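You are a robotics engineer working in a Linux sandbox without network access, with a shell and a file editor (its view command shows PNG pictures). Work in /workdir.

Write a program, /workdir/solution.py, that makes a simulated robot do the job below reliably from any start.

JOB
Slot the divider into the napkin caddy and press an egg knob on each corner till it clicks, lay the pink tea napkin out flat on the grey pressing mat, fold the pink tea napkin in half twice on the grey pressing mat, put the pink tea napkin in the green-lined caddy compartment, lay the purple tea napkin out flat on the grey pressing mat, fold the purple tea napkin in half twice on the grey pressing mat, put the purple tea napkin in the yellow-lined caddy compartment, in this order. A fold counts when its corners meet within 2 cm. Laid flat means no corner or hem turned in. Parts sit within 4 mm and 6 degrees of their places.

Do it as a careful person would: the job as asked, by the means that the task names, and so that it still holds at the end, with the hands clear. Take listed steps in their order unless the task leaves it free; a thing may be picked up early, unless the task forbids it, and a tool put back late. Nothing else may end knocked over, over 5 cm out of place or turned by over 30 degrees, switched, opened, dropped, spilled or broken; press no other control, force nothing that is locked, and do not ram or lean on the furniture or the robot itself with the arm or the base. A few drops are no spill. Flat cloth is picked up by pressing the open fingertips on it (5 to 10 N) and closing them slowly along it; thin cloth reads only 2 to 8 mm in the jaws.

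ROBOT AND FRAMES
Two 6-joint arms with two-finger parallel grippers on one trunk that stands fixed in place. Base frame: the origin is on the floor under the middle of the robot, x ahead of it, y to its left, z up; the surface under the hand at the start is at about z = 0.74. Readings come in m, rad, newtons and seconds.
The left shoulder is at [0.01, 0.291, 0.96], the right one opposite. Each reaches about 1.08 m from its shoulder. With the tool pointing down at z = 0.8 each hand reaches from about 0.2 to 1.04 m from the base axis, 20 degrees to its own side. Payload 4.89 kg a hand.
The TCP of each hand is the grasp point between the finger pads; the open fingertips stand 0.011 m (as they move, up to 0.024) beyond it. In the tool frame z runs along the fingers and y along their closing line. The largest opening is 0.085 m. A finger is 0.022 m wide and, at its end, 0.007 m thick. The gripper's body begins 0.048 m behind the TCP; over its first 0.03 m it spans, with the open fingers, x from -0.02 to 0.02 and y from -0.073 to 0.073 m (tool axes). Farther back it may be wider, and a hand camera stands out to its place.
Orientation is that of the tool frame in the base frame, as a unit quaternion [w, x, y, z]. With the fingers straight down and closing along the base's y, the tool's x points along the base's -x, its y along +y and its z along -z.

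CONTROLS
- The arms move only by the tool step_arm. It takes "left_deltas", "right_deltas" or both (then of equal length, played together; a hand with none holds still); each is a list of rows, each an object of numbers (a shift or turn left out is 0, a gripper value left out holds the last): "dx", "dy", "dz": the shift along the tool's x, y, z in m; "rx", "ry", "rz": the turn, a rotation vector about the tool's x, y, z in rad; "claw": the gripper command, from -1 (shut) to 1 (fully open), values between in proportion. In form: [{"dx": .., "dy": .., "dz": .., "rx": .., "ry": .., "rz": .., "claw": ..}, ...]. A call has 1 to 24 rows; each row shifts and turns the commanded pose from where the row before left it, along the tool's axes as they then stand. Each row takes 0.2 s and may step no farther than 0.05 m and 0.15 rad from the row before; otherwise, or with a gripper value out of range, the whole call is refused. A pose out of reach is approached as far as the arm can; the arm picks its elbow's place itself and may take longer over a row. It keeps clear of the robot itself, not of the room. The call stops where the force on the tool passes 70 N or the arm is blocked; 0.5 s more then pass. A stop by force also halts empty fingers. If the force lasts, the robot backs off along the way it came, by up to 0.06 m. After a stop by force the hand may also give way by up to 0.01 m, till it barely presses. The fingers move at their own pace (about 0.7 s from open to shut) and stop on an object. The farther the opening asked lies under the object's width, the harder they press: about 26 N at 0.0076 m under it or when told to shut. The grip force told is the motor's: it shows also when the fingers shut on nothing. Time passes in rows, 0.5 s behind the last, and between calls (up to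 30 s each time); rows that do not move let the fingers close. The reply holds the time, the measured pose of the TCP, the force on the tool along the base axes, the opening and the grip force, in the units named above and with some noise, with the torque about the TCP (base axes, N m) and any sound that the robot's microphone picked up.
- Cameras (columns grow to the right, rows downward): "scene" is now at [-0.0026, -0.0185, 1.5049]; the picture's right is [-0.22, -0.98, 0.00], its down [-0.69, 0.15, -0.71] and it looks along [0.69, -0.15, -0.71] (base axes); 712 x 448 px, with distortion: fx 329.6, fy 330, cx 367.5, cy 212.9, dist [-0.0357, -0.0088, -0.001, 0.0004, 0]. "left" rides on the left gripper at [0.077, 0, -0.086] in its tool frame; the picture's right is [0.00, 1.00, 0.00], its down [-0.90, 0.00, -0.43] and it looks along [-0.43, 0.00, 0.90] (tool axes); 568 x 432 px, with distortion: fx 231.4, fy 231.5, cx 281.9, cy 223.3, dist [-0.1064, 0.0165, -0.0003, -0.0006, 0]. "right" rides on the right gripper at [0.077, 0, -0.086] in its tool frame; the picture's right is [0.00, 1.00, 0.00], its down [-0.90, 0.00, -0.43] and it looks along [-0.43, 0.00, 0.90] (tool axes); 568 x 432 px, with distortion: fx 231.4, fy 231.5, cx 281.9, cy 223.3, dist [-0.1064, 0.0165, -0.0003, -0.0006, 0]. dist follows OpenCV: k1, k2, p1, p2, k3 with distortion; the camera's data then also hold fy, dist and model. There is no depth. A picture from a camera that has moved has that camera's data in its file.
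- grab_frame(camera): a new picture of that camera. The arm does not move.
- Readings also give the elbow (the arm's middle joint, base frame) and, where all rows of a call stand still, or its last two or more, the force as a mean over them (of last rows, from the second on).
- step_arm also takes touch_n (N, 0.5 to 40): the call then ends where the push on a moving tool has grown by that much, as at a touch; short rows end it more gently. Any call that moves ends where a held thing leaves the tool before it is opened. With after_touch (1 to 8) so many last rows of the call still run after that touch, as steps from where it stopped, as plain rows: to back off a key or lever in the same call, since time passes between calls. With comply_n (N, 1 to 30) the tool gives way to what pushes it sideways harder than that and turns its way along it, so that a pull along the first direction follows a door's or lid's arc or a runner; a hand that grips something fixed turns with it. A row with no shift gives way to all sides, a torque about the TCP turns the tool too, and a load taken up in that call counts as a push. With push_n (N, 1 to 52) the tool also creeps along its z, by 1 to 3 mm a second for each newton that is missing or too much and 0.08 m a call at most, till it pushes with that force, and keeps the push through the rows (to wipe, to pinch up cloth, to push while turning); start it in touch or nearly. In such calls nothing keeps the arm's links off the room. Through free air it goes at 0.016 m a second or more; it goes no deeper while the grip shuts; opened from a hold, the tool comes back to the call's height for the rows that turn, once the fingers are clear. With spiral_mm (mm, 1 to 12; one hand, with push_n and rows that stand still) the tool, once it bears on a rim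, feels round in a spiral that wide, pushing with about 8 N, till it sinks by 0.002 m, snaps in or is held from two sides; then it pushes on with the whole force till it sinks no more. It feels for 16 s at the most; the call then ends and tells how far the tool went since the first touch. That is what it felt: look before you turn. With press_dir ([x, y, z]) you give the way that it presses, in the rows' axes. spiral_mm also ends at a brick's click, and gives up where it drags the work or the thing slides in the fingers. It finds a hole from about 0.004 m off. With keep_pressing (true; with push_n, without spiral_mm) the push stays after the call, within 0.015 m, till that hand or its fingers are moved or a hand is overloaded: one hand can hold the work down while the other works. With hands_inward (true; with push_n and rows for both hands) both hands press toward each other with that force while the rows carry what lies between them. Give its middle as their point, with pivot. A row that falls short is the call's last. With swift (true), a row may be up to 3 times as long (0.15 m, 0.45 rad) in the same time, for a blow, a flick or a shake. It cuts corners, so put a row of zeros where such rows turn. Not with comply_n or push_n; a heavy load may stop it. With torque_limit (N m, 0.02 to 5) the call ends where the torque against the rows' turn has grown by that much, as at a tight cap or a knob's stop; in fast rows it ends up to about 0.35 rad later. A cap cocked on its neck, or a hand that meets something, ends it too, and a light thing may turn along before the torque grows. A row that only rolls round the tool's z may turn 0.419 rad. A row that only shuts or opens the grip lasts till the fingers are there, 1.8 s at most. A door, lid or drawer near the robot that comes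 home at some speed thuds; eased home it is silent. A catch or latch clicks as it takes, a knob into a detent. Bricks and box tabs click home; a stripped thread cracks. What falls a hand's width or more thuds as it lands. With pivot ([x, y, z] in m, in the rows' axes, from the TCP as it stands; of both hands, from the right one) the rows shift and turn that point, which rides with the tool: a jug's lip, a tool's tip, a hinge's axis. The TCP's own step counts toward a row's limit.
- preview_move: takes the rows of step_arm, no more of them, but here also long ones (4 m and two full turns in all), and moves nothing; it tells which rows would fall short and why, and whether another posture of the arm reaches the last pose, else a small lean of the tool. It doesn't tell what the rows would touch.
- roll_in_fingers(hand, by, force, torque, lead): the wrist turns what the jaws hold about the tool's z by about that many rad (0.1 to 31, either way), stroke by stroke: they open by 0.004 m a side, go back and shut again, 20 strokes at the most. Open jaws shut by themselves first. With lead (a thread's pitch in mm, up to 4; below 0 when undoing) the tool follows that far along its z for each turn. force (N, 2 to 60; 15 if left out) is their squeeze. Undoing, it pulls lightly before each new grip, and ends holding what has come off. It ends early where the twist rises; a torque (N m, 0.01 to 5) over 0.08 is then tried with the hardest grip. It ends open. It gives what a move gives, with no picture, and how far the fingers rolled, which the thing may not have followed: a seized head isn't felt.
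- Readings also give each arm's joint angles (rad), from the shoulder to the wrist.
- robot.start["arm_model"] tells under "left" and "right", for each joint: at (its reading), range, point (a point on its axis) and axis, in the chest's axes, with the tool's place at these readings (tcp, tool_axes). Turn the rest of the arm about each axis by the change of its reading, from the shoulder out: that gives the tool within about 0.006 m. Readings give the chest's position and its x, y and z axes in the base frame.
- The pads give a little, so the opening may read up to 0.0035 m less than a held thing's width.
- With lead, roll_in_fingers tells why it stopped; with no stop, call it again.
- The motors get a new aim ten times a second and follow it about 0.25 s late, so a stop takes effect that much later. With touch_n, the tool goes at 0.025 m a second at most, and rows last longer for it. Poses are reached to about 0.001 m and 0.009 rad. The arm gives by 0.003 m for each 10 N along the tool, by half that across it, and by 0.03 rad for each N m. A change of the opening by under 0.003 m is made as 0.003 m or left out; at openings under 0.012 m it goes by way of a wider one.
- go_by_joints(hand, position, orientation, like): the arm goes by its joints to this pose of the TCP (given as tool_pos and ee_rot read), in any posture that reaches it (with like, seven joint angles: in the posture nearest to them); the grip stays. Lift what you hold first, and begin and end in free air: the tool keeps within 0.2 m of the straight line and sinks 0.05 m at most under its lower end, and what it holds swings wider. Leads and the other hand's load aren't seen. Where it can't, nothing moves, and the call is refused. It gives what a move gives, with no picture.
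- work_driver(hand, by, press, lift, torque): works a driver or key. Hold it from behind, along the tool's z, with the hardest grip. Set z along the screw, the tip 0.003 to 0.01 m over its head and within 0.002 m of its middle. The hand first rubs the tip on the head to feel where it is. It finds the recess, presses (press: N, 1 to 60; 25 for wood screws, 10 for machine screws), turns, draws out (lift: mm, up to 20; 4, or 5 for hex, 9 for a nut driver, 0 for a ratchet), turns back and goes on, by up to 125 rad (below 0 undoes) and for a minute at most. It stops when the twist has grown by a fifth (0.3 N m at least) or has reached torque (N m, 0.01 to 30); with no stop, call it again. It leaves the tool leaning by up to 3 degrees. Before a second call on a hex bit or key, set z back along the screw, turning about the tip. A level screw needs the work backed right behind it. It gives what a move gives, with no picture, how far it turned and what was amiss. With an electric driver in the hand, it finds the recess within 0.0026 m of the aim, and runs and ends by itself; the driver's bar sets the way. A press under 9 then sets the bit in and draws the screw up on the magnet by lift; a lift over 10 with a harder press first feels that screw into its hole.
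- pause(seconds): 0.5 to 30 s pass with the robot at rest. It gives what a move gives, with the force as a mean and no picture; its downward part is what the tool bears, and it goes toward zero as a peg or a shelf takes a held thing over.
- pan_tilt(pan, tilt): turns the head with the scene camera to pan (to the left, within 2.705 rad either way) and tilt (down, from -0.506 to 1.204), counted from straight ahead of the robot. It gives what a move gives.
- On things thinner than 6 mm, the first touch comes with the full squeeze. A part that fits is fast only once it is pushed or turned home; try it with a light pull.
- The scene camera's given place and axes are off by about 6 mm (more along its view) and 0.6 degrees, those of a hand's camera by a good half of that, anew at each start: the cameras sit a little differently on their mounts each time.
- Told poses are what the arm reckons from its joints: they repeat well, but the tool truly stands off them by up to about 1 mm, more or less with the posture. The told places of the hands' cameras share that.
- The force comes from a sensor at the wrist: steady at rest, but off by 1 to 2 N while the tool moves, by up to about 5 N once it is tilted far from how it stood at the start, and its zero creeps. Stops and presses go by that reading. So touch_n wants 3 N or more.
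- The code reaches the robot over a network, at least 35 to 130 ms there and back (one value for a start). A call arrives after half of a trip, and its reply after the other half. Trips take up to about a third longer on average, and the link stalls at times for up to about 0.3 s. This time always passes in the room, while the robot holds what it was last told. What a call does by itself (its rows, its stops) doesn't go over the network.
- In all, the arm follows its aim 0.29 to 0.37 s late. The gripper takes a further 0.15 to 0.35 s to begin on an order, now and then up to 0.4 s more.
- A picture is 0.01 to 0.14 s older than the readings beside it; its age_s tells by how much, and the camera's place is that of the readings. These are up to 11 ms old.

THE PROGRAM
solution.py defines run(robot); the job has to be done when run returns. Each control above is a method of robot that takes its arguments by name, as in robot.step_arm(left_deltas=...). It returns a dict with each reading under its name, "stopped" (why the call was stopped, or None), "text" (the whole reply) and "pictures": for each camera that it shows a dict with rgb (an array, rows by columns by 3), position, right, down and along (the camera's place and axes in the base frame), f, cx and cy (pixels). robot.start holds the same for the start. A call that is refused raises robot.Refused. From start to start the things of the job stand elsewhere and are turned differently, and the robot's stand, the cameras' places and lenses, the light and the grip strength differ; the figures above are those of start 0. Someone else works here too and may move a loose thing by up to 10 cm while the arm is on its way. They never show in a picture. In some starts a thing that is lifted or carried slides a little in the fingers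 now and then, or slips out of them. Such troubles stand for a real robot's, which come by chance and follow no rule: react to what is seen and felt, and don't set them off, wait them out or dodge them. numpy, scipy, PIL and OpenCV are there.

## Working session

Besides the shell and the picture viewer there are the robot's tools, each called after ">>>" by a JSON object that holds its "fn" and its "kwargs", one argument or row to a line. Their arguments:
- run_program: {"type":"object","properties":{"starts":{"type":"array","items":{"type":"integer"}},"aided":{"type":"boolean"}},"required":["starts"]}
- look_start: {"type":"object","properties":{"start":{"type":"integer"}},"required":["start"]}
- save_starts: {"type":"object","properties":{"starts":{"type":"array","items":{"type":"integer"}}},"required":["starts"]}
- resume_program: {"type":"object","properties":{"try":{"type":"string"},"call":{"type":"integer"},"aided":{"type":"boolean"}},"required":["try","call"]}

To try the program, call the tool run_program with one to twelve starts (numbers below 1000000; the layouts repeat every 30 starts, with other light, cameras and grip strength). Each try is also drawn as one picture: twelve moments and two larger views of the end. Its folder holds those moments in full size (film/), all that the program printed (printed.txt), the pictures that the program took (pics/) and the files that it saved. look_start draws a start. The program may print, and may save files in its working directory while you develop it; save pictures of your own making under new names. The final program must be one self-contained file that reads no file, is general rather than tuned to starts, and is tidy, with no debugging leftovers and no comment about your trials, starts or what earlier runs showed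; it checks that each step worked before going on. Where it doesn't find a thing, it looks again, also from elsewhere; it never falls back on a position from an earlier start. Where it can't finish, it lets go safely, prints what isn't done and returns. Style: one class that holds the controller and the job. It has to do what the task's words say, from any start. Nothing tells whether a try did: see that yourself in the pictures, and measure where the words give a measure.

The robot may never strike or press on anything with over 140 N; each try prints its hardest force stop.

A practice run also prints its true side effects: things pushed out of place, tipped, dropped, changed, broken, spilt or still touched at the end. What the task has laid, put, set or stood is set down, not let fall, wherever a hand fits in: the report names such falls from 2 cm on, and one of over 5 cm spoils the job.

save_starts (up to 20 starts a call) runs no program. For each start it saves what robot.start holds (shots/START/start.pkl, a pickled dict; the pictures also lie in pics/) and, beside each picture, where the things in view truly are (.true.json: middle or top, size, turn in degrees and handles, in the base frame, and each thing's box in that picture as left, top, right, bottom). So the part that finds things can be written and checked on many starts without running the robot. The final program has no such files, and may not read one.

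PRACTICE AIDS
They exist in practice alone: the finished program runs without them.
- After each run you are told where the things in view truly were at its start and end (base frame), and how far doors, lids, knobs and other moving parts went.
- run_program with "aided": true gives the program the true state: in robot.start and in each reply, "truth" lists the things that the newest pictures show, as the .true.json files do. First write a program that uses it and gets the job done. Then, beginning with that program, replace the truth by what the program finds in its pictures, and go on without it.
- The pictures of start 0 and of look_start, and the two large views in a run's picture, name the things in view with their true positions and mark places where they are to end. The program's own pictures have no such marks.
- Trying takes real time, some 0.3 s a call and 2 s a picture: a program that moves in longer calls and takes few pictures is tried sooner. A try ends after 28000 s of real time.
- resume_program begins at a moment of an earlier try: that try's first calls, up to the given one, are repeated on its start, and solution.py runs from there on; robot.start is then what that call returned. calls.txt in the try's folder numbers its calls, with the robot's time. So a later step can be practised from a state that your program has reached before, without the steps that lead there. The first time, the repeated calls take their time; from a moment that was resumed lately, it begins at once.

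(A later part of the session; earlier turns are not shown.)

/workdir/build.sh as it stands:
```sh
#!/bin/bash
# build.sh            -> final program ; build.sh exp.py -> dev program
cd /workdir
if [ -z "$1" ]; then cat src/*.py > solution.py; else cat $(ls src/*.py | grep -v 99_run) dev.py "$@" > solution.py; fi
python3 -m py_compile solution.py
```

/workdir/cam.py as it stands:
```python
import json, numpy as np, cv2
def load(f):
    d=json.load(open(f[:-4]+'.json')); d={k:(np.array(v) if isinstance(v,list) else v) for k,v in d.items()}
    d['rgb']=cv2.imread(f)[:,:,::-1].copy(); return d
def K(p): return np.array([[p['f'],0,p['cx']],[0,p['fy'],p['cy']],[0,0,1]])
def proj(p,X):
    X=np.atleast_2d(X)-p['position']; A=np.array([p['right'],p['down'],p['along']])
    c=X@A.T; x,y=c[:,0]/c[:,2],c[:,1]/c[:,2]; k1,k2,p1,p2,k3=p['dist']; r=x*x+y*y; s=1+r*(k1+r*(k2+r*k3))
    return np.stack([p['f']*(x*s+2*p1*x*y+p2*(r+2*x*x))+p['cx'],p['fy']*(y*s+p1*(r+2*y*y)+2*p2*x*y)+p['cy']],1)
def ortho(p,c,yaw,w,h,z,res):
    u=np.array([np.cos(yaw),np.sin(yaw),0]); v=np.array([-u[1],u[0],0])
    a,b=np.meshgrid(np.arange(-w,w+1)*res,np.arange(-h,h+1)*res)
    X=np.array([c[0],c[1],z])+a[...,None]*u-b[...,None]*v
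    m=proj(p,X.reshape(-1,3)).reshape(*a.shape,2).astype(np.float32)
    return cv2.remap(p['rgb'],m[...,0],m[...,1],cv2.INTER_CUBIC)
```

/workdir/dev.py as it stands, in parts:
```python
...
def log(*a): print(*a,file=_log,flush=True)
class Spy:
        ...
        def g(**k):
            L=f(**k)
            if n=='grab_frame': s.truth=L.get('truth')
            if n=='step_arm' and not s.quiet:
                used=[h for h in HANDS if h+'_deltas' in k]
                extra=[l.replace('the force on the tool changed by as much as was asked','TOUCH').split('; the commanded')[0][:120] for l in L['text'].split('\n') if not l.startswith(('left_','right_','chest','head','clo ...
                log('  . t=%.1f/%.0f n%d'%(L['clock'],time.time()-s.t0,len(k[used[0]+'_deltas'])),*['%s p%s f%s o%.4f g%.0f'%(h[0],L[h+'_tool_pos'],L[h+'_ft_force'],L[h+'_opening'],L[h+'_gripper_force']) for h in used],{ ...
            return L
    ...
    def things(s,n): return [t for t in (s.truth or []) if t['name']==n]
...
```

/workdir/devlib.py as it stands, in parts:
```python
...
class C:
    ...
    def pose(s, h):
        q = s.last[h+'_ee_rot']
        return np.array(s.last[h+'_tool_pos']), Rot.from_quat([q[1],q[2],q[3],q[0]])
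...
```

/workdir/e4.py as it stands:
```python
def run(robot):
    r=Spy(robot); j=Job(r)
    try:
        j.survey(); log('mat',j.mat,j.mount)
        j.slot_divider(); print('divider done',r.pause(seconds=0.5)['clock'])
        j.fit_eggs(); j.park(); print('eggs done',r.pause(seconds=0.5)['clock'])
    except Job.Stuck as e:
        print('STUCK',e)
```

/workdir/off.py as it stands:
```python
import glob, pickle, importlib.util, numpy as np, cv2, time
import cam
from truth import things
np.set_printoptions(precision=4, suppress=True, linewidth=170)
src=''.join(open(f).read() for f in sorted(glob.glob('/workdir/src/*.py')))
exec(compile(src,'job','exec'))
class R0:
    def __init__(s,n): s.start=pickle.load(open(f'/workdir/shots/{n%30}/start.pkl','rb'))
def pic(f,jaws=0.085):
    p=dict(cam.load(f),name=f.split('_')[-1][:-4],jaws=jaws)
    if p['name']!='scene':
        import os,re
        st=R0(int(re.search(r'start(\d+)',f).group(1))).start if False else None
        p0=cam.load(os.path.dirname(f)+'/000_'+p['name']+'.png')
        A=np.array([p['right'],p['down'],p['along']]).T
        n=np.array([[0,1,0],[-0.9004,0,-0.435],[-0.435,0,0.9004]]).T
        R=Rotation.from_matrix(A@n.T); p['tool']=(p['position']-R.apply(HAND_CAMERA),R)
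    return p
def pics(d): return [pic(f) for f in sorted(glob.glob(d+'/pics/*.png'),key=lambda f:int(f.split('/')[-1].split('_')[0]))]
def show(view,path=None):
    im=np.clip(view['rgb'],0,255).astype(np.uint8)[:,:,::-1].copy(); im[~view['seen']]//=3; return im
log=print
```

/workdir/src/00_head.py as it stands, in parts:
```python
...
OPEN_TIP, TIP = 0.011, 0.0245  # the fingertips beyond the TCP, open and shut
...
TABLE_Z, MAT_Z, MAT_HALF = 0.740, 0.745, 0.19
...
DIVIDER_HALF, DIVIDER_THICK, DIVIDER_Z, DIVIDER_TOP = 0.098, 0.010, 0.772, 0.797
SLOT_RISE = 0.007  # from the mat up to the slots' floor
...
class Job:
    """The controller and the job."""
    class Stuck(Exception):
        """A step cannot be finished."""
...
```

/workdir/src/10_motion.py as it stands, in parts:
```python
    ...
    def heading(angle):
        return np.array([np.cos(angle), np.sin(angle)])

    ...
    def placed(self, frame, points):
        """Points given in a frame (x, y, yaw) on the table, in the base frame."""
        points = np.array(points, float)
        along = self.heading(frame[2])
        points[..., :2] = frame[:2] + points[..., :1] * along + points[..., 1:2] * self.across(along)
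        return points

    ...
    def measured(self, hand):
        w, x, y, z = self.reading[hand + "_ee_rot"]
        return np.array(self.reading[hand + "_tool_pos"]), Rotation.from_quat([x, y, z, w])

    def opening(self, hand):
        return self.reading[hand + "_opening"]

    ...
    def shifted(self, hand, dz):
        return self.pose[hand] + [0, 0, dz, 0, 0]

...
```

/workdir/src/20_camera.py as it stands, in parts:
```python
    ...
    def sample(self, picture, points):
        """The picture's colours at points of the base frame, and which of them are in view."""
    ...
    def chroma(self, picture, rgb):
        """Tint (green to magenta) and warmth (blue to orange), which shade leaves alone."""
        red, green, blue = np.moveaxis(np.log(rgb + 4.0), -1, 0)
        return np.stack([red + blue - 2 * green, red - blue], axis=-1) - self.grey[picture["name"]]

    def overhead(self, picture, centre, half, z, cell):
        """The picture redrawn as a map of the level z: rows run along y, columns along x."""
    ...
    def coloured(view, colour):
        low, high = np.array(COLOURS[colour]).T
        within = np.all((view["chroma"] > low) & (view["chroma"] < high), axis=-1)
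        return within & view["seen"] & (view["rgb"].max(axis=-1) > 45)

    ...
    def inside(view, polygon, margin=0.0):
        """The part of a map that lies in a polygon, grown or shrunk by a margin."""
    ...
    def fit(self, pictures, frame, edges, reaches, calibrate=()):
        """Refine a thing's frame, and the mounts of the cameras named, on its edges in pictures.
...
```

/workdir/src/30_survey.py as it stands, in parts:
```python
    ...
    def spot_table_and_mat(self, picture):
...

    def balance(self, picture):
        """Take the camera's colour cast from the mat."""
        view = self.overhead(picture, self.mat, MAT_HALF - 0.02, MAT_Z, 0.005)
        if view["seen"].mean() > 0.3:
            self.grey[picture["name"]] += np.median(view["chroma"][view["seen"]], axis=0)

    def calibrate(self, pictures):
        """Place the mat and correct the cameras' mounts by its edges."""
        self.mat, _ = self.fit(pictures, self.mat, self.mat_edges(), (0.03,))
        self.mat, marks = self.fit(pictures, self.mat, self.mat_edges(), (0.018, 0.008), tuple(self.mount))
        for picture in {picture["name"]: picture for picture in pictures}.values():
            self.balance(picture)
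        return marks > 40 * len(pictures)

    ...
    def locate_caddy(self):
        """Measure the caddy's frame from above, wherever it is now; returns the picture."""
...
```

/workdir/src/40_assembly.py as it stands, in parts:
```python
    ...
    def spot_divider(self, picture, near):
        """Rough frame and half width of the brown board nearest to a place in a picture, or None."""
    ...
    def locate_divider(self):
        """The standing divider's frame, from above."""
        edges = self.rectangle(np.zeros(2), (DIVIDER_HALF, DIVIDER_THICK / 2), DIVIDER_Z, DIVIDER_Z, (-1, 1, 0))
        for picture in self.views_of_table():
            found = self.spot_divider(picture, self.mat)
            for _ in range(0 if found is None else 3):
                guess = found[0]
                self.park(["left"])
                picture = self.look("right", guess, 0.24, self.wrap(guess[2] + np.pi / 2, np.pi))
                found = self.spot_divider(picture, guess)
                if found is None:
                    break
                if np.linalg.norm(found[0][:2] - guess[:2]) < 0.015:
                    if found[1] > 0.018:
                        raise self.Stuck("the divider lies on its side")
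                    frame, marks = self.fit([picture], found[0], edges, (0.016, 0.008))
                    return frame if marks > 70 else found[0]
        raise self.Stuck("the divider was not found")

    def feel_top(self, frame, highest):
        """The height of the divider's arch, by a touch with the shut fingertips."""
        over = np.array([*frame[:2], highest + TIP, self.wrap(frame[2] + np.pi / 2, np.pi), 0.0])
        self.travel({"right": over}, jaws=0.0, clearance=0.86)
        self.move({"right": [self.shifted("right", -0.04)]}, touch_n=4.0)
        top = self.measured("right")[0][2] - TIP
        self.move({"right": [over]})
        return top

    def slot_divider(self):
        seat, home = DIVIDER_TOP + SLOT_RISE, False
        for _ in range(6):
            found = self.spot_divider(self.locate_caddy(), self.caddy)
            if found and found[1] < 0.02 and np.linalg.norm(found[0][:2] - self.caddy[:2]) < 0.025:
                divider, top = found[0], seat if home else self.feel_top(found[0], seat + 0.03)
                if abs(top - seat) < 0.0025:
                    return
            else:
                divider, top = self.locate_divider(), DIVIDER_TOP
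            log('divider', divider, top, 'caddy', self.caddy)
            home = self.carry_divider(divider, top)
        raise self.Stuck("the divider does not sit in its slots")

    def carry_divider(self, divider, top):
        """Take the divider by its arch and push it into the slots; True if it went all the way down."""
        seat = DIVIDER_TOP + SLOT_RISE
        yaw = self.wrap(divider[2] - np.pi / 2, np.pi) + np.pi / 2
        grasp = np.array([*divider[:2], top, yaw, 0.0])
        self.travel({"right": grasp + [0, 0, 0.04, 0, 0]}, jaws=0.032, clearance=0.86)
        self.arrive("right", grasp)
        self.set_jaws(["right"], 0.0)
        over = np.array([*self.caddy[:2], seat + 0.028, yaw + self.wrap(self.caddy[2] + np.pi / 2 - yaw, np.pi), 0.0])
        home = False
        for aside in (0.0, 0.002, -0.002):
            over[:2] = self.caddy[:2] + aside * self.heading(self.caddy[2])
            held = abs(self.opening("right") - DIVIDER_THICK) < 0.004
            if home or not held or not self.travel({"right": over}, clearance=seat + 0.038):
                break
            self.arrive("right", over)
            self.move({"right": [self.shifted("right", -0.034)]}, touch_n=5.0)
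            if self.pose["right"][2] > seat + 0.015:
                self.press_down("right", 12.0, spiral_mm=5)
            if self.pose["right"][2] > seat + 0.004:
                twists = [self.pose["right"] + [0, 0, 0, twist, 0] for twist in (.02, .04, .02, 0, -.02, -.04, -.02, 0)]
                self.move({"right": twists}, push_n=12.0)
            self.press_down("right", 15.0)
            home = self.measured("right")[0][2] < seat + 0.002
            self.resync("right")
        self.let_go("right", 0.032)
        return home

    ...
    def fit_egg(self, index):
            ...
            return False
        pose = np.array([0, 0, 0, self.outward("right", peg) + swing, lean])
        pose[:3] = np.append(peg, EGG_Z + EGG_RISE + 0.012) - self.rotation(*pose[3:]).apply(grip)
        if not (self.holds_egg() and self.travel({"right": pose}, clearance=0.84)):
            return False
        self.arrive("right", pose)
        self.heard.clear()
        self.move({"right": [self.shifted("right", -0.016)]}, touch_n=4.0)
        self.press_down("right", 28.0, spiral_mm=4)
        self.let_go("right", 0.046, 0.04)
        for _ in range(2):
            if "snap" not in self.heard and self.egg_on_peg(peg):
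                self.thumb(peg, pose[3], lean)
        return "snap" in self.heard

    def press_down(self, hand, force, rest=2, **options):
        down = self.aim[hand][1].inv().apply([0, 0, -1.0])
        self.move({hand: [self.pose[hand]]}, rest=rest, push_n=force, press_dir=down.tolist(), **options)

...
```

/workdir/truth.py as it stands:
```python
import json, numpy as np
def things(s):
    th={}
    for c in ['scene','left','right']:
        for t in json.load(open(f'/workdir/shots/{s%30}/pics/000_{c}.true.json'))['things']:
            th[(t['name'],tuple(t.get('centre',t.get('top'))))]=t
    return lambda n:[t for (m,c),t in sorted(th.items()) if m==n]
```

```bash
cd /workdir; cat > lg.sh <<'EOF'
#!/bin/bash
# lg.sh run : key lines
grep -h -v '^  \. ' $1/log.txt --line-number | grep -v '^[0-9]*:mat' > /tmp/k1; grep -h -n 'push_n\|touch_n\|stopped\|reach' $1/log.txt | sed "s/stopped in row [0-9]* (right hand): //; s/the right tool went since the first touch: /went/; s/'press_dir': \[[^]]*\]//; s/ o0\./ o./; s/  \. //" > /tmp/k2; cat /tmp/k1 /tmp/k2 | sort -n -u | cut -c1-${2:-215}
EOF
chmod +x lg.sh; for s in 0 2 28; do echo == $s; ./lg.sh runs/013_start$s; done; echo == 13; ./lg.sh runs/013_start13 | head -12
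```

```text
== 0
4:t=15.0/15 n15 l p[0.674, -0.2384, 1.0021] f[0.4, -0.5, 0.3] o.0853 g0  ['left hand out of reach, approached as far as the arm can: row 7 (row 7: joint 3 at its end (1 is at the shoulder); short']
14:divider [ 0.7733 -0.3195  1.5754] 0.797 caddy [ 0.8039 -0.6871  0.3783]
22:t=64.5/67 n1 r p[0.8039, -0.6874, 0.8234] f[-1.5, 0.7, 1.0] o.0101 g26 {'touch_n': 5.0} ['TOUCH']
23:t=83.7/94 n3 r p[0.8096, -0.6895, 0.803] f[1.3, 5.0, 6.3] o.0101 g26 {'push_n': 12.0, , 'spiral_mm': 5} ['went[0.0053, -0.0022, -0.0007]']
24:t=86.0/98 n8 r p[0.8096, -0.6899, 0.8028] f[3.3, 4.4, 9.5] o.0101 g26 {'push_n': 12.0} 
25:t=87.4/99 n3 r p[0.8095, -0.6899, 0.8026] f[2.1, 4.8, 15.4] o.0101 g26 {'push_n': 15.0, } 
37:egg [ 0.616  -0.3103] [0.0125 0.0125] grip [0.0004 0.     0.0161] taken [43.7172 33.3673] carried [44.0555 32.8259] peg [ 0.9617 -0.5373] [-0.     -0.0011] 0.0 0.0
41:t=118.7/135 n1 r p[0.9619, -0.5371, 0.8075] f[-0.9, 0.0, -0.9] o.0244 g26 {'touch_n': 4.0} ['TOUCH']
42:t=136.6/165 n3 r p[0.962, -0.5379, 0.8007] f[1.1, -1.6, 7.9] o.0235 g26 {'push_n': 28.0, , 'spiral_mm': 4} ['went[-0.0005, -0.0008, -0.0024]']
50:t=148.0/175 n1 r p[0.9612, -0.5382, 0.8282] f[-1.0, 0.4, 0.9] o.0000 g16 {'touch_n': 4.0} ['TOUCH']
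51:t=150.1/178 n7 r p[0.9617, -0.538, 0.8267] f[-4.1, -0.1, 32.4] o.0000 g16 {'push_n': 32.0, } ['heard: snap']
63:egg [ 0.6754 -0.3681] [0.0125 0.0125] grip [-0.0002 -0.      0.0165] taken [42.0207 32.8698] carried [44.394  32.0624] peg [ 1.0232 -0.6936] [-0.001   0.0008] 0.0 0.4
69:t=178.4/211 n1 r p[1.0171, -0.6904, 0.8083] f[0.6, 0.1, -0.9] o.0239 g26 {'touch_n': 4.0} ['TOUCH']
70:t=196.2/241 n3 r p[1.0175, -0.691, 0.8021] f[-1.7, -0.2, 7.3] o.0235 g26 {'push_n': 28.0, , 'spiral_mm': 4} ['went[0.0003, -0.0005, -0.0008]']
78:t=207.4/252 n1 r p[1.0064, -0.687, 0.8236] f[0.1, -0.3, 1.3] o.0000 g16 {'touch_n': 4.0} ['TOUCH']
79:t=209.6/255 n7 r p[1.0069, -0.6873, 0.8214] f[-6.3, 1.6, 30.0] o.0000 g16 {'push_n': 32.0, } ['heard: snap']
91:egg [ 0.8582 -0.4027] [0.0125 0.0125] grip [-0.0004  0.      0.015 ] taken [44.8392 33.1755] carried [44.287  33.3719] peg [ 0.5974 -0.6828] [ 0.0003 -0.0026] 0.0 0.0
97:t=238.2/287 n1 r p[0.5966, -0.6833, 0.8025] f[-0.4, 0.1, 0.4] o.0239 g26 {'touch_n': 4.0} ['TOUCH']
98:t=255.5/317 n3 r p[0.5968, -0.6833, 0.8007] f[0.0, 0.6, 8.8] o.0235 g25 {'push_n': 28.0, , 'spiral_mm': 4} ['went[-0.0002, -0.0002, -0.0017]']
104:t=264.4/325 n1 r p[0.5969, -0.6833, 0.8282] f[-1.2, 0.3, 1.0] o.0000 g16 {'touch_n': 4.0} ['TOUCH']
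105:t=266.5/327 n7 r p[0.5976, -0.6836, 0.8266] f[-3.9, 1.7, 32.6] o.0000 g16 {'push_n': 32.0, } ['heard: snap']
117:egg [ 0.8283 -0.196 ] [0.0125 0.0125] grip [ 0.0004 -0.      0.0144] taken [47.6594 31.9472] carried [45.6094 33.9216] peg [ 0.6599 -0.8383] [ 0.0004 -0.0001] 0.0 0.0
121:t=299.2/361 n1 r p[0.6603, -0.8393, 0.8025] f[-0.6, 0.1, 2.4] o.0235 g26 {'touch_n': 4.0} ['TOUCH']
122:t=316.5/385 n3 r p[0.6602, -0.8388, 0.8011] f[2.7, -0.5, 6.9] o.0235 g26 {'push_n': 28.0, , 'spiral_mm': 4} ['went[0.0002, 0.0, -0.0007]']
127:t=324.7/393 n1 r p[0.6601, -0.8389, 0.828] f[-1.2, -0.4, 1.5] o.0000 g16 {'touch_n': 4.0} ['TOUCH']
128:t=326.8/396 n7 r p[0.6603, -0.8394, 0.8265] f[-3.7, 1.4, 32.5] o.0000 g16 {'push_n': 32.0, } ['heard: snap']
== 2
14:divider [ 0.6769 -0.044   1.6449] 0.797 caddy [ 0.7054 -0.3362  3.0169]
20:t=60.1/66 n1 r p[0.7052, -0.3361, 0.823] f[-0.1, -0.1, 0.6] o.0099 g39 {'touch_n': 5.0} ['TOUCH']
21:t=79.0/91 n3 r p[0.7106, -0.3379, 0.8032] f[-2.8, 4.3, 8.4] o.0099 g39 {'push_n': 12.0, , 'spiral_mm': 5} ['went[0.0052, -0.0019, -0.0006]']
22:t=81.3/94 n8 r p[0.7108, -0.3387, 0.8028] f[-3.4, 1.7, 11.7] o.0099 g39 {'push_n': 12.0} 
23:t=82.8/96 n3 r p[0.711, -0.3388, 0.8028] f[-4.5, 2.0, 14.5] o.0099 g39 {'push_n': 15.0, } 
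34:egg [ 0.4607 -0.0002] [0.0125 0.0125] grip [0.0001 0.     0.0142] taken [47.4919 32.3462] carried [48.3279 33.7173] peg [ 0.5073 -0.3959] [0.0005 0.0014] 0.0 0.0
39:t=111.3/130 n1 r p[0.5078, -0.3961, 0.8067] f[0.2, -0.3, 0.0] o.0241 g39 {'touch_n': 4.0} ['TOUCH']
40:t=116.1/138 n3 r p[0.5068, -0.3965, 0.7954] f[-1.2, -0.7, 2.6] o.0238 g39 {'push_n': 28.0, , 'spiral_mm': 4} ['went[-0.0004, 0.0003, -0.0096]', 'heard: snap', 'it sank and bears again, or is held from two sides']
49:egg [ 0.5695 -0.0912] [0.0125 0.0125] grip [-0.0001 -0.      0.0146] taken [46.0715 31.8965] carried [45.7953 33.4709] peg [ 0.5277 -0.2296] [ 0.0001 -0.0009] 0.0 0.0
52:t=135.9/162 n1 r p[0.5285, -0.2296, 0.8017] f[-0.6, -0.8, 1.3] o.0241 g38 {'touch_n': 4.0} ['TOUCH']
53:t=153.2/190 n3 r p[0.5291, -0.2294, 0.8008] f[-0.3, -0.8, 10.0] o.0238 g39 {'push_n': 28.0, , 'spiral_mm': 4} ['went[0.0004, 0.0001, -0.0005]']
60:t=162.8/199 n1 r p[0.5278, -0.2293, 0.8275] f[-0.5, -1.0, 2.0] o.0000 g29 {'touch_n': 4.0} ['TOUCH']
61:t=164.9/202 n7 r p[0.5288, -0.2293, 0.826] f[-6.6, -2.3, 33.4] o.0000 g29 {'push_n': 32.0, } ['heard: snap']
74:egg [0.6322 0.128 ] [0.0125 0.0125] grip [-0.0001 -0.      0.0146] taken [46.7209 33.1692] carried [47.0383 33.707 ] peg [ 0.8977 -0.4436] [0.0019 0.0018] 0.0 0.0
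80:t=199.8/240 n1 r p[0.8984, -0.4433, 0.8067] f[-0.1, -0.5, 0.3] o.0248 g39 {'touch_n': 4.0} ['TOUCH']
81:t=217.5/267 n3 r p[0.8982, -0.4437, 0.8004] f[3.6, 0.0, 8.8] o.0248 g38 {'push_n': 28.0, , 'spiral_mm': 4} ['went[0.0002, -0.0003, -0.0011]']
87:t=226.1/277 n1 r p[0.8981, -0.4439, 0.8274] f[-0.4, -0.2, 1.7] o.0000 g29 {'touch_n': 4.0} ['TOUCH']
88:t=228.2/280 n7 r p[0.899, -0.4437, 0.8258] f[-5.5, 0.3, 31.8] o.0000 g29 {'push_n': 32.0, } ['heard: snap']
101:egg [ 0.6333 -0.0494] [0.0125 0.0125] grip [ 0.0003 -0.      0.0159] taken [42.4498 32.9916] carried [43.4658 32.6388] peg [ 0.9188 -0.2763] [0.0022 0.0004] 0.0 0.0
107:t=262.7/314 n1 r p[0.919, -0.2758, 0.8051] f[-0.3, -0.6, 1.5] o.0241 g39 {'touch_n': 4.0} ['TOUCH']
108:t=280.0/338 n3 r p[0.9189, -0.2762, 0.8051] f[0.0, -0.7, 8.6] o.0238 g39 {'push_n': 28.0, , 'spiral_mm': 4} ['went[-0.0001, -0.0004, 0.0001]']
114:t=288.5/346 n1 r p[0.9185, -0.2759, 0.8275] f[-1.3, -0.6, 1.5] o.0000 g29 {'touch_n': 4.0} ['TOUCH']
115:t=290.6/350 n7 r p[0.9194, -0.2762, 0.8257] f[-5.1, -1.0, 31.4] o.0000 g29 {'push_n': 32.0, } ['heard: snap']
== 28
14:divider [ 0.7586 -0.1179  1.6419] 0.797 caddy [ 0.8497 -0.4744 -2.7658]
25:t=68.8/72 n1 r p[0.8496, -0.4749, 0.8042] f[-0.3, 0.3, 1.2] o.0100 g34 {'touch_n': 5.0} ['TOUCH']
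26:t=70.1/74 n3 r p[0.8501, -0.4749, 0.8041] f[-2.5, 1.4, 13.3] o.0100 g34 {'push_n': 15.0, } 
35:divider [ 0.8588 -0.4951  1.9539] 0.797 caddy [ 0.8501 -0.4744 -2.7642]
41:t=107.0/112 n1 r p[0.8503, -0.4748, 0.8] f[-0.1, 0.9, -0.5] o.0100 g35 {'touch_n': 5.0} 
42:t=108.2/113 n3 r p[0.8508, -0.4752, 0.7964] f[-2.3, -0.8, 12.8] o.0100 g35 {'push_n': 15.0, } 
54:egg [ 0.7073 -0.2341] [0.0125 0.0125] grip [-0.     0.     0.015] taken [44.8103 34.6681] carried [43.8865 34.3932] peg [ 0.6991 -0.625 ] [-0.      0.0005] 0.0 0.0
58:t=137.6/146 n1 r p[0.6995, -0.6253, 0.8029] f[0.0, 0.2, 0.9] o.0248 g35 {'touch_n': 4.0} ['TOUCH']
59:t=154.8/173 n3 r p[0.6994, -0.6259, 0.7999] f[3.7, 3.6, 6.3] o.0236 g35 {'push_n': 28.0, , 'spiral_mm': 4} ['went[0.0002, -0.0008, -0.0025]']
67:t=165.6/184 n1 r p[0.6993, -0.6249, 0.8279] f[-0.9, 0.0, 0.3] o.0000 g25 {'touch_n': 4.0} ['TOUCH']
68:t=167.7/186 n7 r p[0.6998, -0.6252, 0.8263] f[-4.9, 3.4, 31.6] o.0000 g24 {'push_n': 32.0, } ['heard: snap']
78:egg [ 0.7146 -0.1809] [0.0125 0.0125] grip [-0.0003 -0.      0.0144] taken [46.3777 34.4941] carried [44.7673 34.421 ] peg [ 0.6395 -0.4691] [ 0.003  -0.0016] 0.0 0.0
83:t=192.8/212 n1 r p[0.6391, -0.4692, 0.8056] f[0.1, 0.3, -0.3] o.0248 g35 {'touch_n': 4.0} ['TOUCH']
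84:t=210.3/238 n3 r p[0.639, -0.4699, 0.7991] f[2.2, -1.9, 8.5] o.0236 g35 {'push_n': 28.0, , 'spiral_mm': 4} ['went[-0.0003, -0.0007, -0.0024]']
89:t=217.6/246 n1 r p[0.6401, -0.4693, 0.828] f[0.0, 0.1, 1.1] o.0000 g28 {'touch_n': 4.0} ['TOUCH']
90:t=219.7/248 n7 r p[0.6406, -0.4693, 0.8264] f[-4.5, 1.2, 31.4] o.0000 g25 {'push_n': 32.0, } ['heard: snap']
101:egg [0.7208 0.03  ] [0.0125 0.0122] grip [-0.0001  0.      0.0163] taken [42.5707 34.4513] carried [42.188  34.3269] peg [ 1.0651 -0.481 ] [0.0015 0.0001] 0.0 0.4
105:t=246.0/278 n1 r p[1.0594, -0.4793, 0.8076] f[0.8, -0.2, 1.4] o.0240 g35 {'touch_n': 4.0} ['TOUCH']
106:t=250.0/285 n3 r p[1.0598, -0.4798, 0.7979] f[-1.5, 0.4, 1.2] o.0236 g35 {'push_n': 28.0, , 'spiral_mm': 4} ['went[0.0001, 0.0001, -0.0088]', 'heard: snap', 'it sank and bears again, or is held from two sides']
115:egg [ 0.8844 -0.1169] [0.013  0.0124] grip [0.0002 0.     0.0161] taken [42.16   34.0384] carried [43.793  33.9459] peg [ 1.0043 -0.3242] [ 0.0034 -0.0012] 0.0 0.2
118:t=270.2/305 n1 r p[1.0013, -0.3245, 0.8043] f[-0.1, -0.7, 1.8] o.0244 g35 {'touch_n': 4.0} ['TOUCH']
119:t=287.5/327 n3 r p[1.0015, -0.3247, 0.8042] f[-0.9, -0.3, 8.2] o.0244 g35 {'push_n': 28.0, , 'spiral_mm': 4} ['went[0.0002, -0.0001, 0.0001]']
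127:t=297.9/336 n1 r p[0.9903, -0.3232, 0.8257] f[-0.4, 0.0, 1.4] o.0000 g26 {'touch_n': 4.0} ['TOUCH']
128:t=300.0/339 n7 r p[0.991, -0.3232, 0.8234] f[-7.2, -0.7, 31.0] o.0000 g25 {'push_n': 32.0, } ['heard: snap']
== 13
14:divider [ 0.8102 -0.2122  1.5847] 0.797 caddy [ 0.894  -0.4656 -2.9836]
20:t=62.7/66 n1 r p[0.894, -0.4652, 0.8037] f[0.1, 0.2, 1.6] o.0101 g40 {'touch_n': 5.0} ['TOUCH']
21:t=64.0/68 n3 r p[0.8942, -0.4652, 0.8037] f[-3.7, 0.2, 14.5] o.0101 g40 {'push_n': 15.0, } 
29:divider [ 0.8959 -0.4637  1.7359] 0.797 caddy [ 0.8942 -0.4654 -2.9834]
38:t=100.4/105 n1 r p[0.8939, -0.4656, 0.8172] f[-0.2, 0.8, 1.7] o.0101 g40 {'touch_n': 5.0} ['TOUCH']
39:t=102.7/108 n8 r p[0.8947, -0.4653, 0.8022] f[0.9, 0.1, 0.6] o.0101 g40 {'push_n': 12.0} 
40:t=104.1/110 n3 r p[0.8947, -0.4655, 0.7965] f[0.7, 1.2, 5.2] o.0101 g40 {'push_n': 15.0, } 
49:divider [ 0.8966 -0.4656  1.7324] 0.797 caddy [ 0.8946 -0.4655 -2.9857]
59:t=146.5/155 n1 r p[0.8951, -0.4657, 0.7982] f[0.7, 0.1, 0.4] o.0101 g40 {'touch_n': 5.0} 
60:t=147.8/157 n3 r p[0.8953, -0.4659, 0.7967] f[-3.0, -0.6, 13.3] o.0101 g39 {'push_n': 15.0, } 
68:divider [ 0.8974 -0.4655  1.7251] 0.797 caddy [ 0.8953 -0.4651 -2.9855]
75:t=182.2/186 n1 r p[0.8951, -0.4651, 0.7981] f[0.4, 0.2, 0.4] o.0101 g39 {'touch_n': 5.0} 
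```

```bash
cd /workdir && cat > t3.py <<'EOF'
from off import *
ims=[]
for s in (0,2,13,28):
    d=f'runs/013_start{s}'; P=pics(d)[3:]; g=things(s); j=Job(R0(s))
    j.spot_table_and_mat(P[0]); j.calibrate(P[:7]); c=np.array(g('napkin caddy')[0]['centre'])
    p=P[11]; print(s,p['name'],j.spot_divider(p,c))
    v=j.overhead(p,c,0.15,DIVIDER_Z,0.001); im=show(v); i2=im.copy(); i2[j.coloured(v,'brown')]=(0,0,255); ims.append(np.vstack([im,i2]))
    y=np.radians(g('napkin caddy')[0]['yaw']); pts=c[:2]+np.outer(np.linspace(-.09,.09,7),j.heading(y)); rgb,_=j.sample(p,np.column_stack([pts,np.full(7,.79)])[None]); print(j.chroma(p,rgb)[0].T,rgb[0].max(1))
cv2.imwrite('tmp/a.png',np.hstack(ims))
EOF
python3 t3.py
```

```text
0 right (array([ 0.8189, -0.7087,  1.9563]), np.float64(0.005385084077715874))
[[-0.0496 -0.6803 -0.7576 -0.7099 -0.8347 -0.8503 -0.0748]
 [ 0.0472  0.9426  1.0063  0.9331  1.1138  1.1873  0.1784]] [174.6816 129.0586 131.7812 114.418  102.3184 100.375  213.4766]
2 right (array([ 0.713 , -0.3372,  1.4478]), np.float64(0.00570937804877758))
[[-0.046  -0.7099 -0.6534 -0.6809 -0.6036 -0.5368 -0.0437]
 [ 0.0945  0.3528  0.2263  0.2183  0.17    0.0882  0.088 ]] [201.6357  69.3984  58.3125  64.      76.2891  79.9219 124.7598]
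13 right None
[[ 0.1459  0.1308  0.0262  0.0305 -0.0103 -0.0882 -0.0647]
 [ 0.2089  0.3149  0.6333  0.5191  0.7266  0.9448  0.9483]] [ 95.8516  84.5312  68.9062  97.3223 104.877   99.457   92.6738]
28 right (array([ 0.6566, -0.6822,  3.0866]), np.float64(0.010488717816770077))
[[ 0.1378  0.0897  0.0176 -0.0253  0.0045 -0.0454 -0.0412]
 [-0.0009  0.1951  0.601   0.6495  0.7616  0.9217  0.9414]] [142.1426 111.1895  83.1875  76.9619  88.      77.5273  81.7539]
```

View /workdir/tmp/a.png

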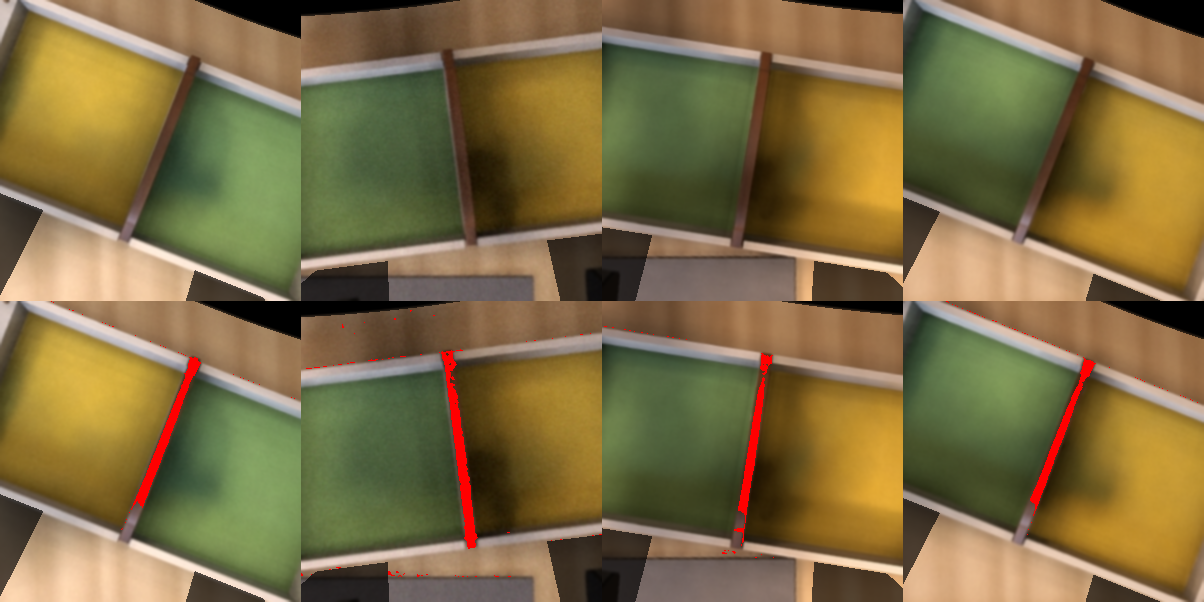

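```bash
cd /workdir && python3 - <<'EOF'
s=open('src/40_assembly.py').read()
a=s.index("    def slot_divider"); b=s.index("    def carry_divider")
s=s[:a]+'''    def divider_in_slots(self, picture):
        view = self.overhead(picture, self.caddy, 0.11, DIVIDER_Z + SLOT_RISE, 0.001)
        strip = self.placed(self.caddy, [[0.01, 0.09], [-0.01, 0.09], [-0.01, -0.09], [0.01, -0.09]])
        return self.coloured(view, "brown")[self.inside(view, strip)].mean() > 0.15

    def slot_divider(self):
        seat, home = DIVIDER_TOP + SLOT_RISE, False
        for _ in range(6):
            if self.divider_in_slots(self.locate_caddy()):
                divider = self.caddy + [0, 0, np.pi / 2]
                top = seat if home else self.feel_top(divider)
                if abs(top - seat) < 0.003:
                    return
            else:
                divider = self.locate_divider()
                top = DIVIDER_TOP if self.on_mat(divider) else self.feel_top(divider)
            log('divider', divider, top, 'caddy', self.caddy)
            home = top > DIVIDER_Z and self.carry_divider(divider, top)
        raise self.Stuck("the divider does not sit in its slots")

'''+s[b:]
s=s.replace("def feel_top(self, frame, highest):","def feel_top(self, frame):")
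s=s.replace("highest + TIP, self.wrap","DIVIDER_TOP + 0.04 + TIP, self.wrap").replace('''self.shifted("right", -0.04)]}, touch_n=4.0)
        top =''','''self.shifted("right", -0.07)]}, touch_n=4.0)
        top =''')
s=s.replace('''                    frame, marks = self.fit([picture], found[0], edges, (0.016, 0.008))
''','''                    slid = [np.append(self.placed(found[0], [shift, 0]), found[0][2]) for shift in (0, 0.015, -0.015)]
                    frame, marks = max((self.fit([picture], start, edges, (0.012, 0.008)) for start in slid),
                                       key=lambda fitted: fitted[1])
''')
s=s.replace('''            if self.pose["right"][2] > seat + 0.015:
                self.press_down("right", 12.0, spiral_mm=5)
            if self.pose["right"][2] > seat + 0.004:
''','''            self.press_down("right", 8.0, rest=4)
            if self.height("right") > seat + 0.015:
                self.press_down("right", 12.0, spiral_mm=4)
            if self.height("right") > seat + 0.003:
''')
s=s.replace('''home = self.measured("right")[0][2] < seat + 0.002''','''home = self.height("right") < seat + 0.002''')
s=s.replace('''top = self.measured("right")[0][2] - TIP''','''top = self.height("right") - TIP''')
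s=s.replace('''        self.press_down("right", 28.0, spiral_mm=4)
''','''        self.press_down("right", 7.0)
        on_top = self.height("right") > pose[2] - 0.008
        self.press_down("right", 28.0, **({"spiral_mm": 4} if on_top else {}))
''')
open('src/40_assembly.py','w').write(s)
s=open('src/10_motion.py').read()
s=s.replace('''    def opening(self, hand):''','''    def height(self, hand):
        return self.reading[hand + "_tool_pos"][2]

    def opening(self, hand):''')
open('src/10_motion.py','w').write(s)
s=open('src/30_survey.py').read()
s=s.replace('''    def balance(self''','''    def on_mat(self, point, margin=0.0):
        return np.abs(self.placed(self.mat * [0, 0, -1], point[:2] - self.mat[:2])).max() < MAT_HALF + margin

    def balance(self''')
open('src/30_survey.py','w').write(s)
EOF
./build.sh e4.py
```

```text
(no output)
```

>>> {"fn": "run_program", "kwargs": {
  "starts": [13,28,7],
  "aided": true
}}

```text
start 13: the program ran to its end; ended at 212 s after 127 calls; force stops 0; side effects: none; picture: runs/014_start13/film.png
truly, at the start (base frame, m): napkin caddy middle [0.895, -0.465, 0.76], turned -81.0 degrees; caddy divider middle [0.81, -0.212, 0.771], turned -89.0 degrees; egg knob middle [0.734, -0.165, 0.76], turned -4.0 degrees; egg knob middle [0.657, -0.118, 0.76], turned -159.0 degrees; egg knob middle [0.656, -0.212, 0.76], turned 10.0 degrees; egg knob middle [0.879, -0.218, 0.76], turned -106.0 degrees; tea napkin middle [0.615, 0.203, 0.759], its own corners [[0.631, 0.309, 0.745], [0.652, 0.184, 0.741], [0.594, 0.086, 0.741], [0.58, 0.136, 0.767]], 21% lying open; grey pressing mat top [0.753, -0.158, 0.745], turned -90.0 degrees; green-lined caddy compartment top [0.8, -0.48, 0.748], turned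 -81.0 degrees; tea napkin middle [0.898, 0.156, 0.756], its own corners [[0.797, 0.238, 0.755], [0.843, 0.17, 0.741], [0.996, 0.114, 0.741], [0.98, 0.231, 0.741]], 29% lying open; yellow-lined caddy compartment top [0.989, -0.45, 0.748], turned -81.0 degrees
truly, at the end (base frame, m): napkin caddy middle [0.895, -0.466, 0.76], turned -81.0 degrees; caddy divider middle [0.895, -0.466, 0.778], turned -81.0 degrees; egg knob middle [1.102, -0.518, 0.788], turned -27.0 degrees; egg knob middle [0.688, -0.413, 0.788], turned 168.0 degrees; egg knob middle [0.714, -0.579, 0.788], turned -25.0 degrees; egg knob middle [1.076, -0.352, 0.788], turned -119.0 degrees; tea napkin middle [0.615, 0.203, 0.759], its own corners [[0.631, 0.309, 0.745], [0.652, 0.184, 0.741], [0.594, 0.086, 0.741], [0.58, 0.136, 0.767]], 21% lying open; grey pressing mat top [0.753, -0.158, 0.745], turned -90.0 degrees; green-lined caddy compartment top [0.8, -0.48, 0.748], turned -81.0 degrees; tea napkin middle [0.898, 0.156, 0.756], its own corners [[0.797, 0.238, 0.755], [0.843, 0.17, 0.741], [0.996, 0.114, 0.741], [0.98, 0.231, 0.741]], 29% lying open; yellow-lined caddy compartment top [0.99, -0.451, 0.748], turned -81.0 degrees
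divider done 74.8
eggs done 212.2

start 28: the program ran to its end; ended at 200 s after 128 calls; force stops 0; side effects: none; picture: runs/014_start28/film.png
truly, at the start (base frame, m): napkin caddy middle [0.85, -0.475, 0.76], turned -68.0 degrees; caddy divider middle [0.759, -0.119, 0.771], turned -86.0 degrees; egg knob middle [0.721, 0.029, 0.76], turned -76.0 degrees; egg knob middle [0.714, -0.182, 0.76], turned -83.0 degrees; egg knob middle [0.885, -0.118, 0.76], turned 108.0 degrees; egg knob middle [0.707, -0.235, 0.76], turned 162.0 degrees; tea napkin middle [0.651, 0.235, 0.758], its own corners [[0.735, 0.304, 0.745], [0.664, 0.225, 0.741], [0.573, 0.163, 0.741], [0.657, 0.213, 0.757]], 18% lying open; grey pressing mat top [0.753, -0.108, 0.745], turned -90.0 degrees; green-lined caddy compartment top [0.761, -0.51, 0.748], turned -68.0 degrees; tea napkin middle [0.892, 0.148, 0.755], its own corners [[0.796, 0.236, 0.741], [0.839, 0.149, 0.741], [0.99, 0.09, 0.741], [0.97, 0.197, 0.741]], 29% lying open; yellow-lined caddy compartment top [0.94, -0.44, 0.748], turned -68.0 degrees
truly, at the end (base frame, m): napkin caddy middle [0.851, -0.474, 0.76], turned -68.0 degrees; caddy divider middle [0.852, -0.474, 0.778], turned -68.0 degrees; egg knob middle [1.065, -0.481, 0.788], turned -119.0 degrees; egg knob middle [0.638, -0.468, 0.788], turned -111.0 degrees; egg knob middle [1.003, -0.324, 0.788], turned 106.0 degrees; egg knob middle [0.7, -0.625, 0.788], turned 124.0 degrees; tea napkin middle [0.651, 0.235, 0.758], its own corners [[0.735, 0.304, 0.745], [0.664, 0.225, 0.741], [0.573, 0.163, 0.741], [0.657, 0.213, 0.757]], 18% lying open; grey pressing mat top [0.753, -0.108, 0.745], turned -90.0 degrees; green-lined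 caddy compartment top [0.762, -0.51, 0.748], turned -68.0 degrees; tea napkin middle [0.892, 0.148, 0.755], its own corners [[0.796, 0.236, 0.741], [0.839, 0.149, 0.741], [0.99, 0.09, 0.741], [0.97, 0.197, 0.741]], 29% lying open; yellow-lined caddy compartment top [0.941, -0.439, 0.748], turned -68.0 degrees
divider done 78.8
eggs done 200.4

start 7: the program ran to its end; ended at 187 s after 120 calls; force stops 0; side effects: none; picture: runs/014_start7/film.png
truly, at the start (base frame, m): napkin caddy middle [0.704, -0.407, 0.76], turned 103.0 degrees; caddy divider middle [0.697, -0.124, 0.771], turned -79.0 degrees; egg knob middle [0.781, -0.016, 0.76], turned -84.0 degrees; egg knob middle [0.523, 0.014, 0.76], turned 85.0 degrees; egg knob middle [0.519, -0.042, 0.76], turned 164.0 degrees; egg knob middle [0.612, -0.158, 0.76], turned -159.0 degrees; tea napkin middle [0.534, 0.286, 0.762], its own corners [[0.551, 0.381, 0.741], [0.557, 0.276, 0.74], [0.502, 0.181, 0.741], [0.556, 0.292, 0.795]], 18% lying open; grey pressing mat top [0.653, -0.058, 0.745], turned -90.0 degrees; green-lined caddy compartment top [0.798, -0.385, 0.748], turned 103.0 degrees; tea napkin middle [0.823, 0.264, 0.755], its own corners [[0.704, 0.305, 0.751], [0.734, 0.247, 0.747], [0.946, 0.23, 0.741], [0.855, 0.38, 0.744]], 30% lying open; yellow-lined caddy compartment top [0.611, -0.429, 0.748], turned 103.0 degrees
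truly, at the end (base frame, m): napkin caddy middle [0.705, -0.407, 0.76], turned 103.0 degrees; caddy divider middle [0.705, -0.408, 0.778], turned -77.0 degrees; egg knob middle [0.533, -0.534, 0.788], turned -138.0 degrees; egg knob middle [0.915, -0.444, 0.788], turned 43.0 degrees; egg knob middle [0.876, -0.281, 0.788], turned 142.0 degrees; egg knob middle [0.495, -0.37, 0.788], turned 170.0 degrees; tea napkin middle [0.534, 0.286, 0.762], its own corners [[0.551, 0.381, 0.741], [0.557, 0.276, 0.74], [0.502, 0.181, 0.741], [0.556, 0.292, 0.795]], 18% lying open; grey pressing mat top [0.653, -0.058, 0.745], turned -90.0 degrees; green-lined caddy compartment top [0.798, -0.385, 0.748], turned 103.0 degrees; tea napkin middle [0.823, 0.264, 0.755], its own corners [[0.704, 0.305, 0.751], [0.734, 0.247, 0.747], [0.946, 0.23, 0.741], [0.855, 0.38, 0.744]], 30% lying open; yellow-lined caddy compartment top [0.611, -0.429, 0.748], turned 103.0 degrees
divider done 73.6
eggs done 186.6
```

```bash
cd /workdir; for s in 13 28 7; do ./lg.sh runs/014_start$s | grep -i 'push_n.: 28\|push_n.: 32\|reach\|left the' | cut -c1-150; echo; done; tail -2 runs/014_start7/calls.txt; tail -1 runs/014_start13/calls.txt;  tail -1 runs/014_start28/calls.txt; ls runs/014_start7 runs/
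```

```text
44:t=100.7/83 n3 r p[0.7149, -0.5796, 0.7956] f[-3.5, 1.9, 16.8] o.0238 g40 {'push_n': 28.0, } ['heard: snap']
61:t=128.2/111 n3 r p[0.6899, -0.4137, 0.7962] f[-3.5, 0.2, 16.8] o.0238 g39 {'push_n': 28.0, } ['heard: snap']
77:t=158.6/137 n3 r p[1.0898, -0.5117, 0.8016] f[-6.7, 0.0, 22.6] o.0238 g40 {'push_n': 28.0, } ['heard: snap']
80:t=164.3/141 n22 r p[1.0017, -0.397, 0.894] f[0.2, -0.9, -0.3] o.0850 g0  ['right hand out of reach, approached as far as the arm can: row 8 (row 8:
97:t=200.9/176 n3 r p[1.0662, -0.3493, 0.8026] f[-6.7, -0.3, 22.1] o.0242 g40 {'push_n': 28.0, } ['heard: snap']

43:t=100.8/80 n3 r p[0.6998, -0.6258, 0.7956] f[-3.7, -1.2, 18.4] o.0244 g35 {'push_n': 28.0, } ['heard: snap']
63:t=131.2/110 n3 r p[0.6367, -0.4687, 0.8026] f[-4.0, 1.8, 25.5] o.0248 g35 {'push_n': 28.0, } ['heard: snap']
77:t=156.7/136 n3 r p[1.0568, -0.4789, 0.7986] f[-5.4, -0.3, 20.5] o.0236 g35 {'push_n': 28.0, } ['heard: snap']
93:t=182.3/161 n3 r p[0.9996, -0.3249, 0.8008] f[-0.9, -2.8, 21.6] o.0236 g35 {'push_n': 28.0, } 
97:t=187.9/167 n2 r p[0.9879, -0.3228, 0.8386] f[0.1, -0.6, 0.4] o.0000 g28  ['the held thing left the tool']
100:t=192.7/171 n7 r p[0.9889, -0.3226, 0.8235] f[-6.9, -1.1, 31.0] o.0000 g25 {'push_n': 32.0, } ['heard: snap']

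44:t=99.4/81 n3 r p[0.8769, -0.2802, 0.8048] f[-7.2, -1.4, 25.8] o.0234 g30 {'push_n': 28.0, } ['heard: snap']
61:t=127.3/108 n3 r p[0.9158, -0.4443, 0.7964] f[-1.1, -0.3, 18.0] o.0248 g30 {'push_n': 28.0, } ['heard: snap']
79:t=155.3/133 n3 r p[0.4955, -0.3706, 0.7965] f[-1.6, -1.4, 14.7] o.0234 g30 {'push_n': 28.0, } ['heard: snap']
93:t=180.2/160 n3 r p[0.5334, -0.5338, 0.7964] f[-0.9, -2.4, 15.2] o.0234 g30 {'push_n': 28.0, } ['heard: snap']

119 185.5 s step_arm
120 186.6 s pause
127 212.2 s pause
128 200.4 s pause
runs/:
003_start2
004_start2
005_start2
006_start2
007_start2
008_start2
009_start2
010_start2
011_start0
011_start13
011_start17
011_start28
011_start4
011_start5
012_start0
012_start13
012_start2
013_start0
013_start13
013_start2
013_start28
014_start13
014_start28
014_start7

runs/014_start7:
calls.txt
film
film.png
log.txt
pics
printed.txt
solution.py
```

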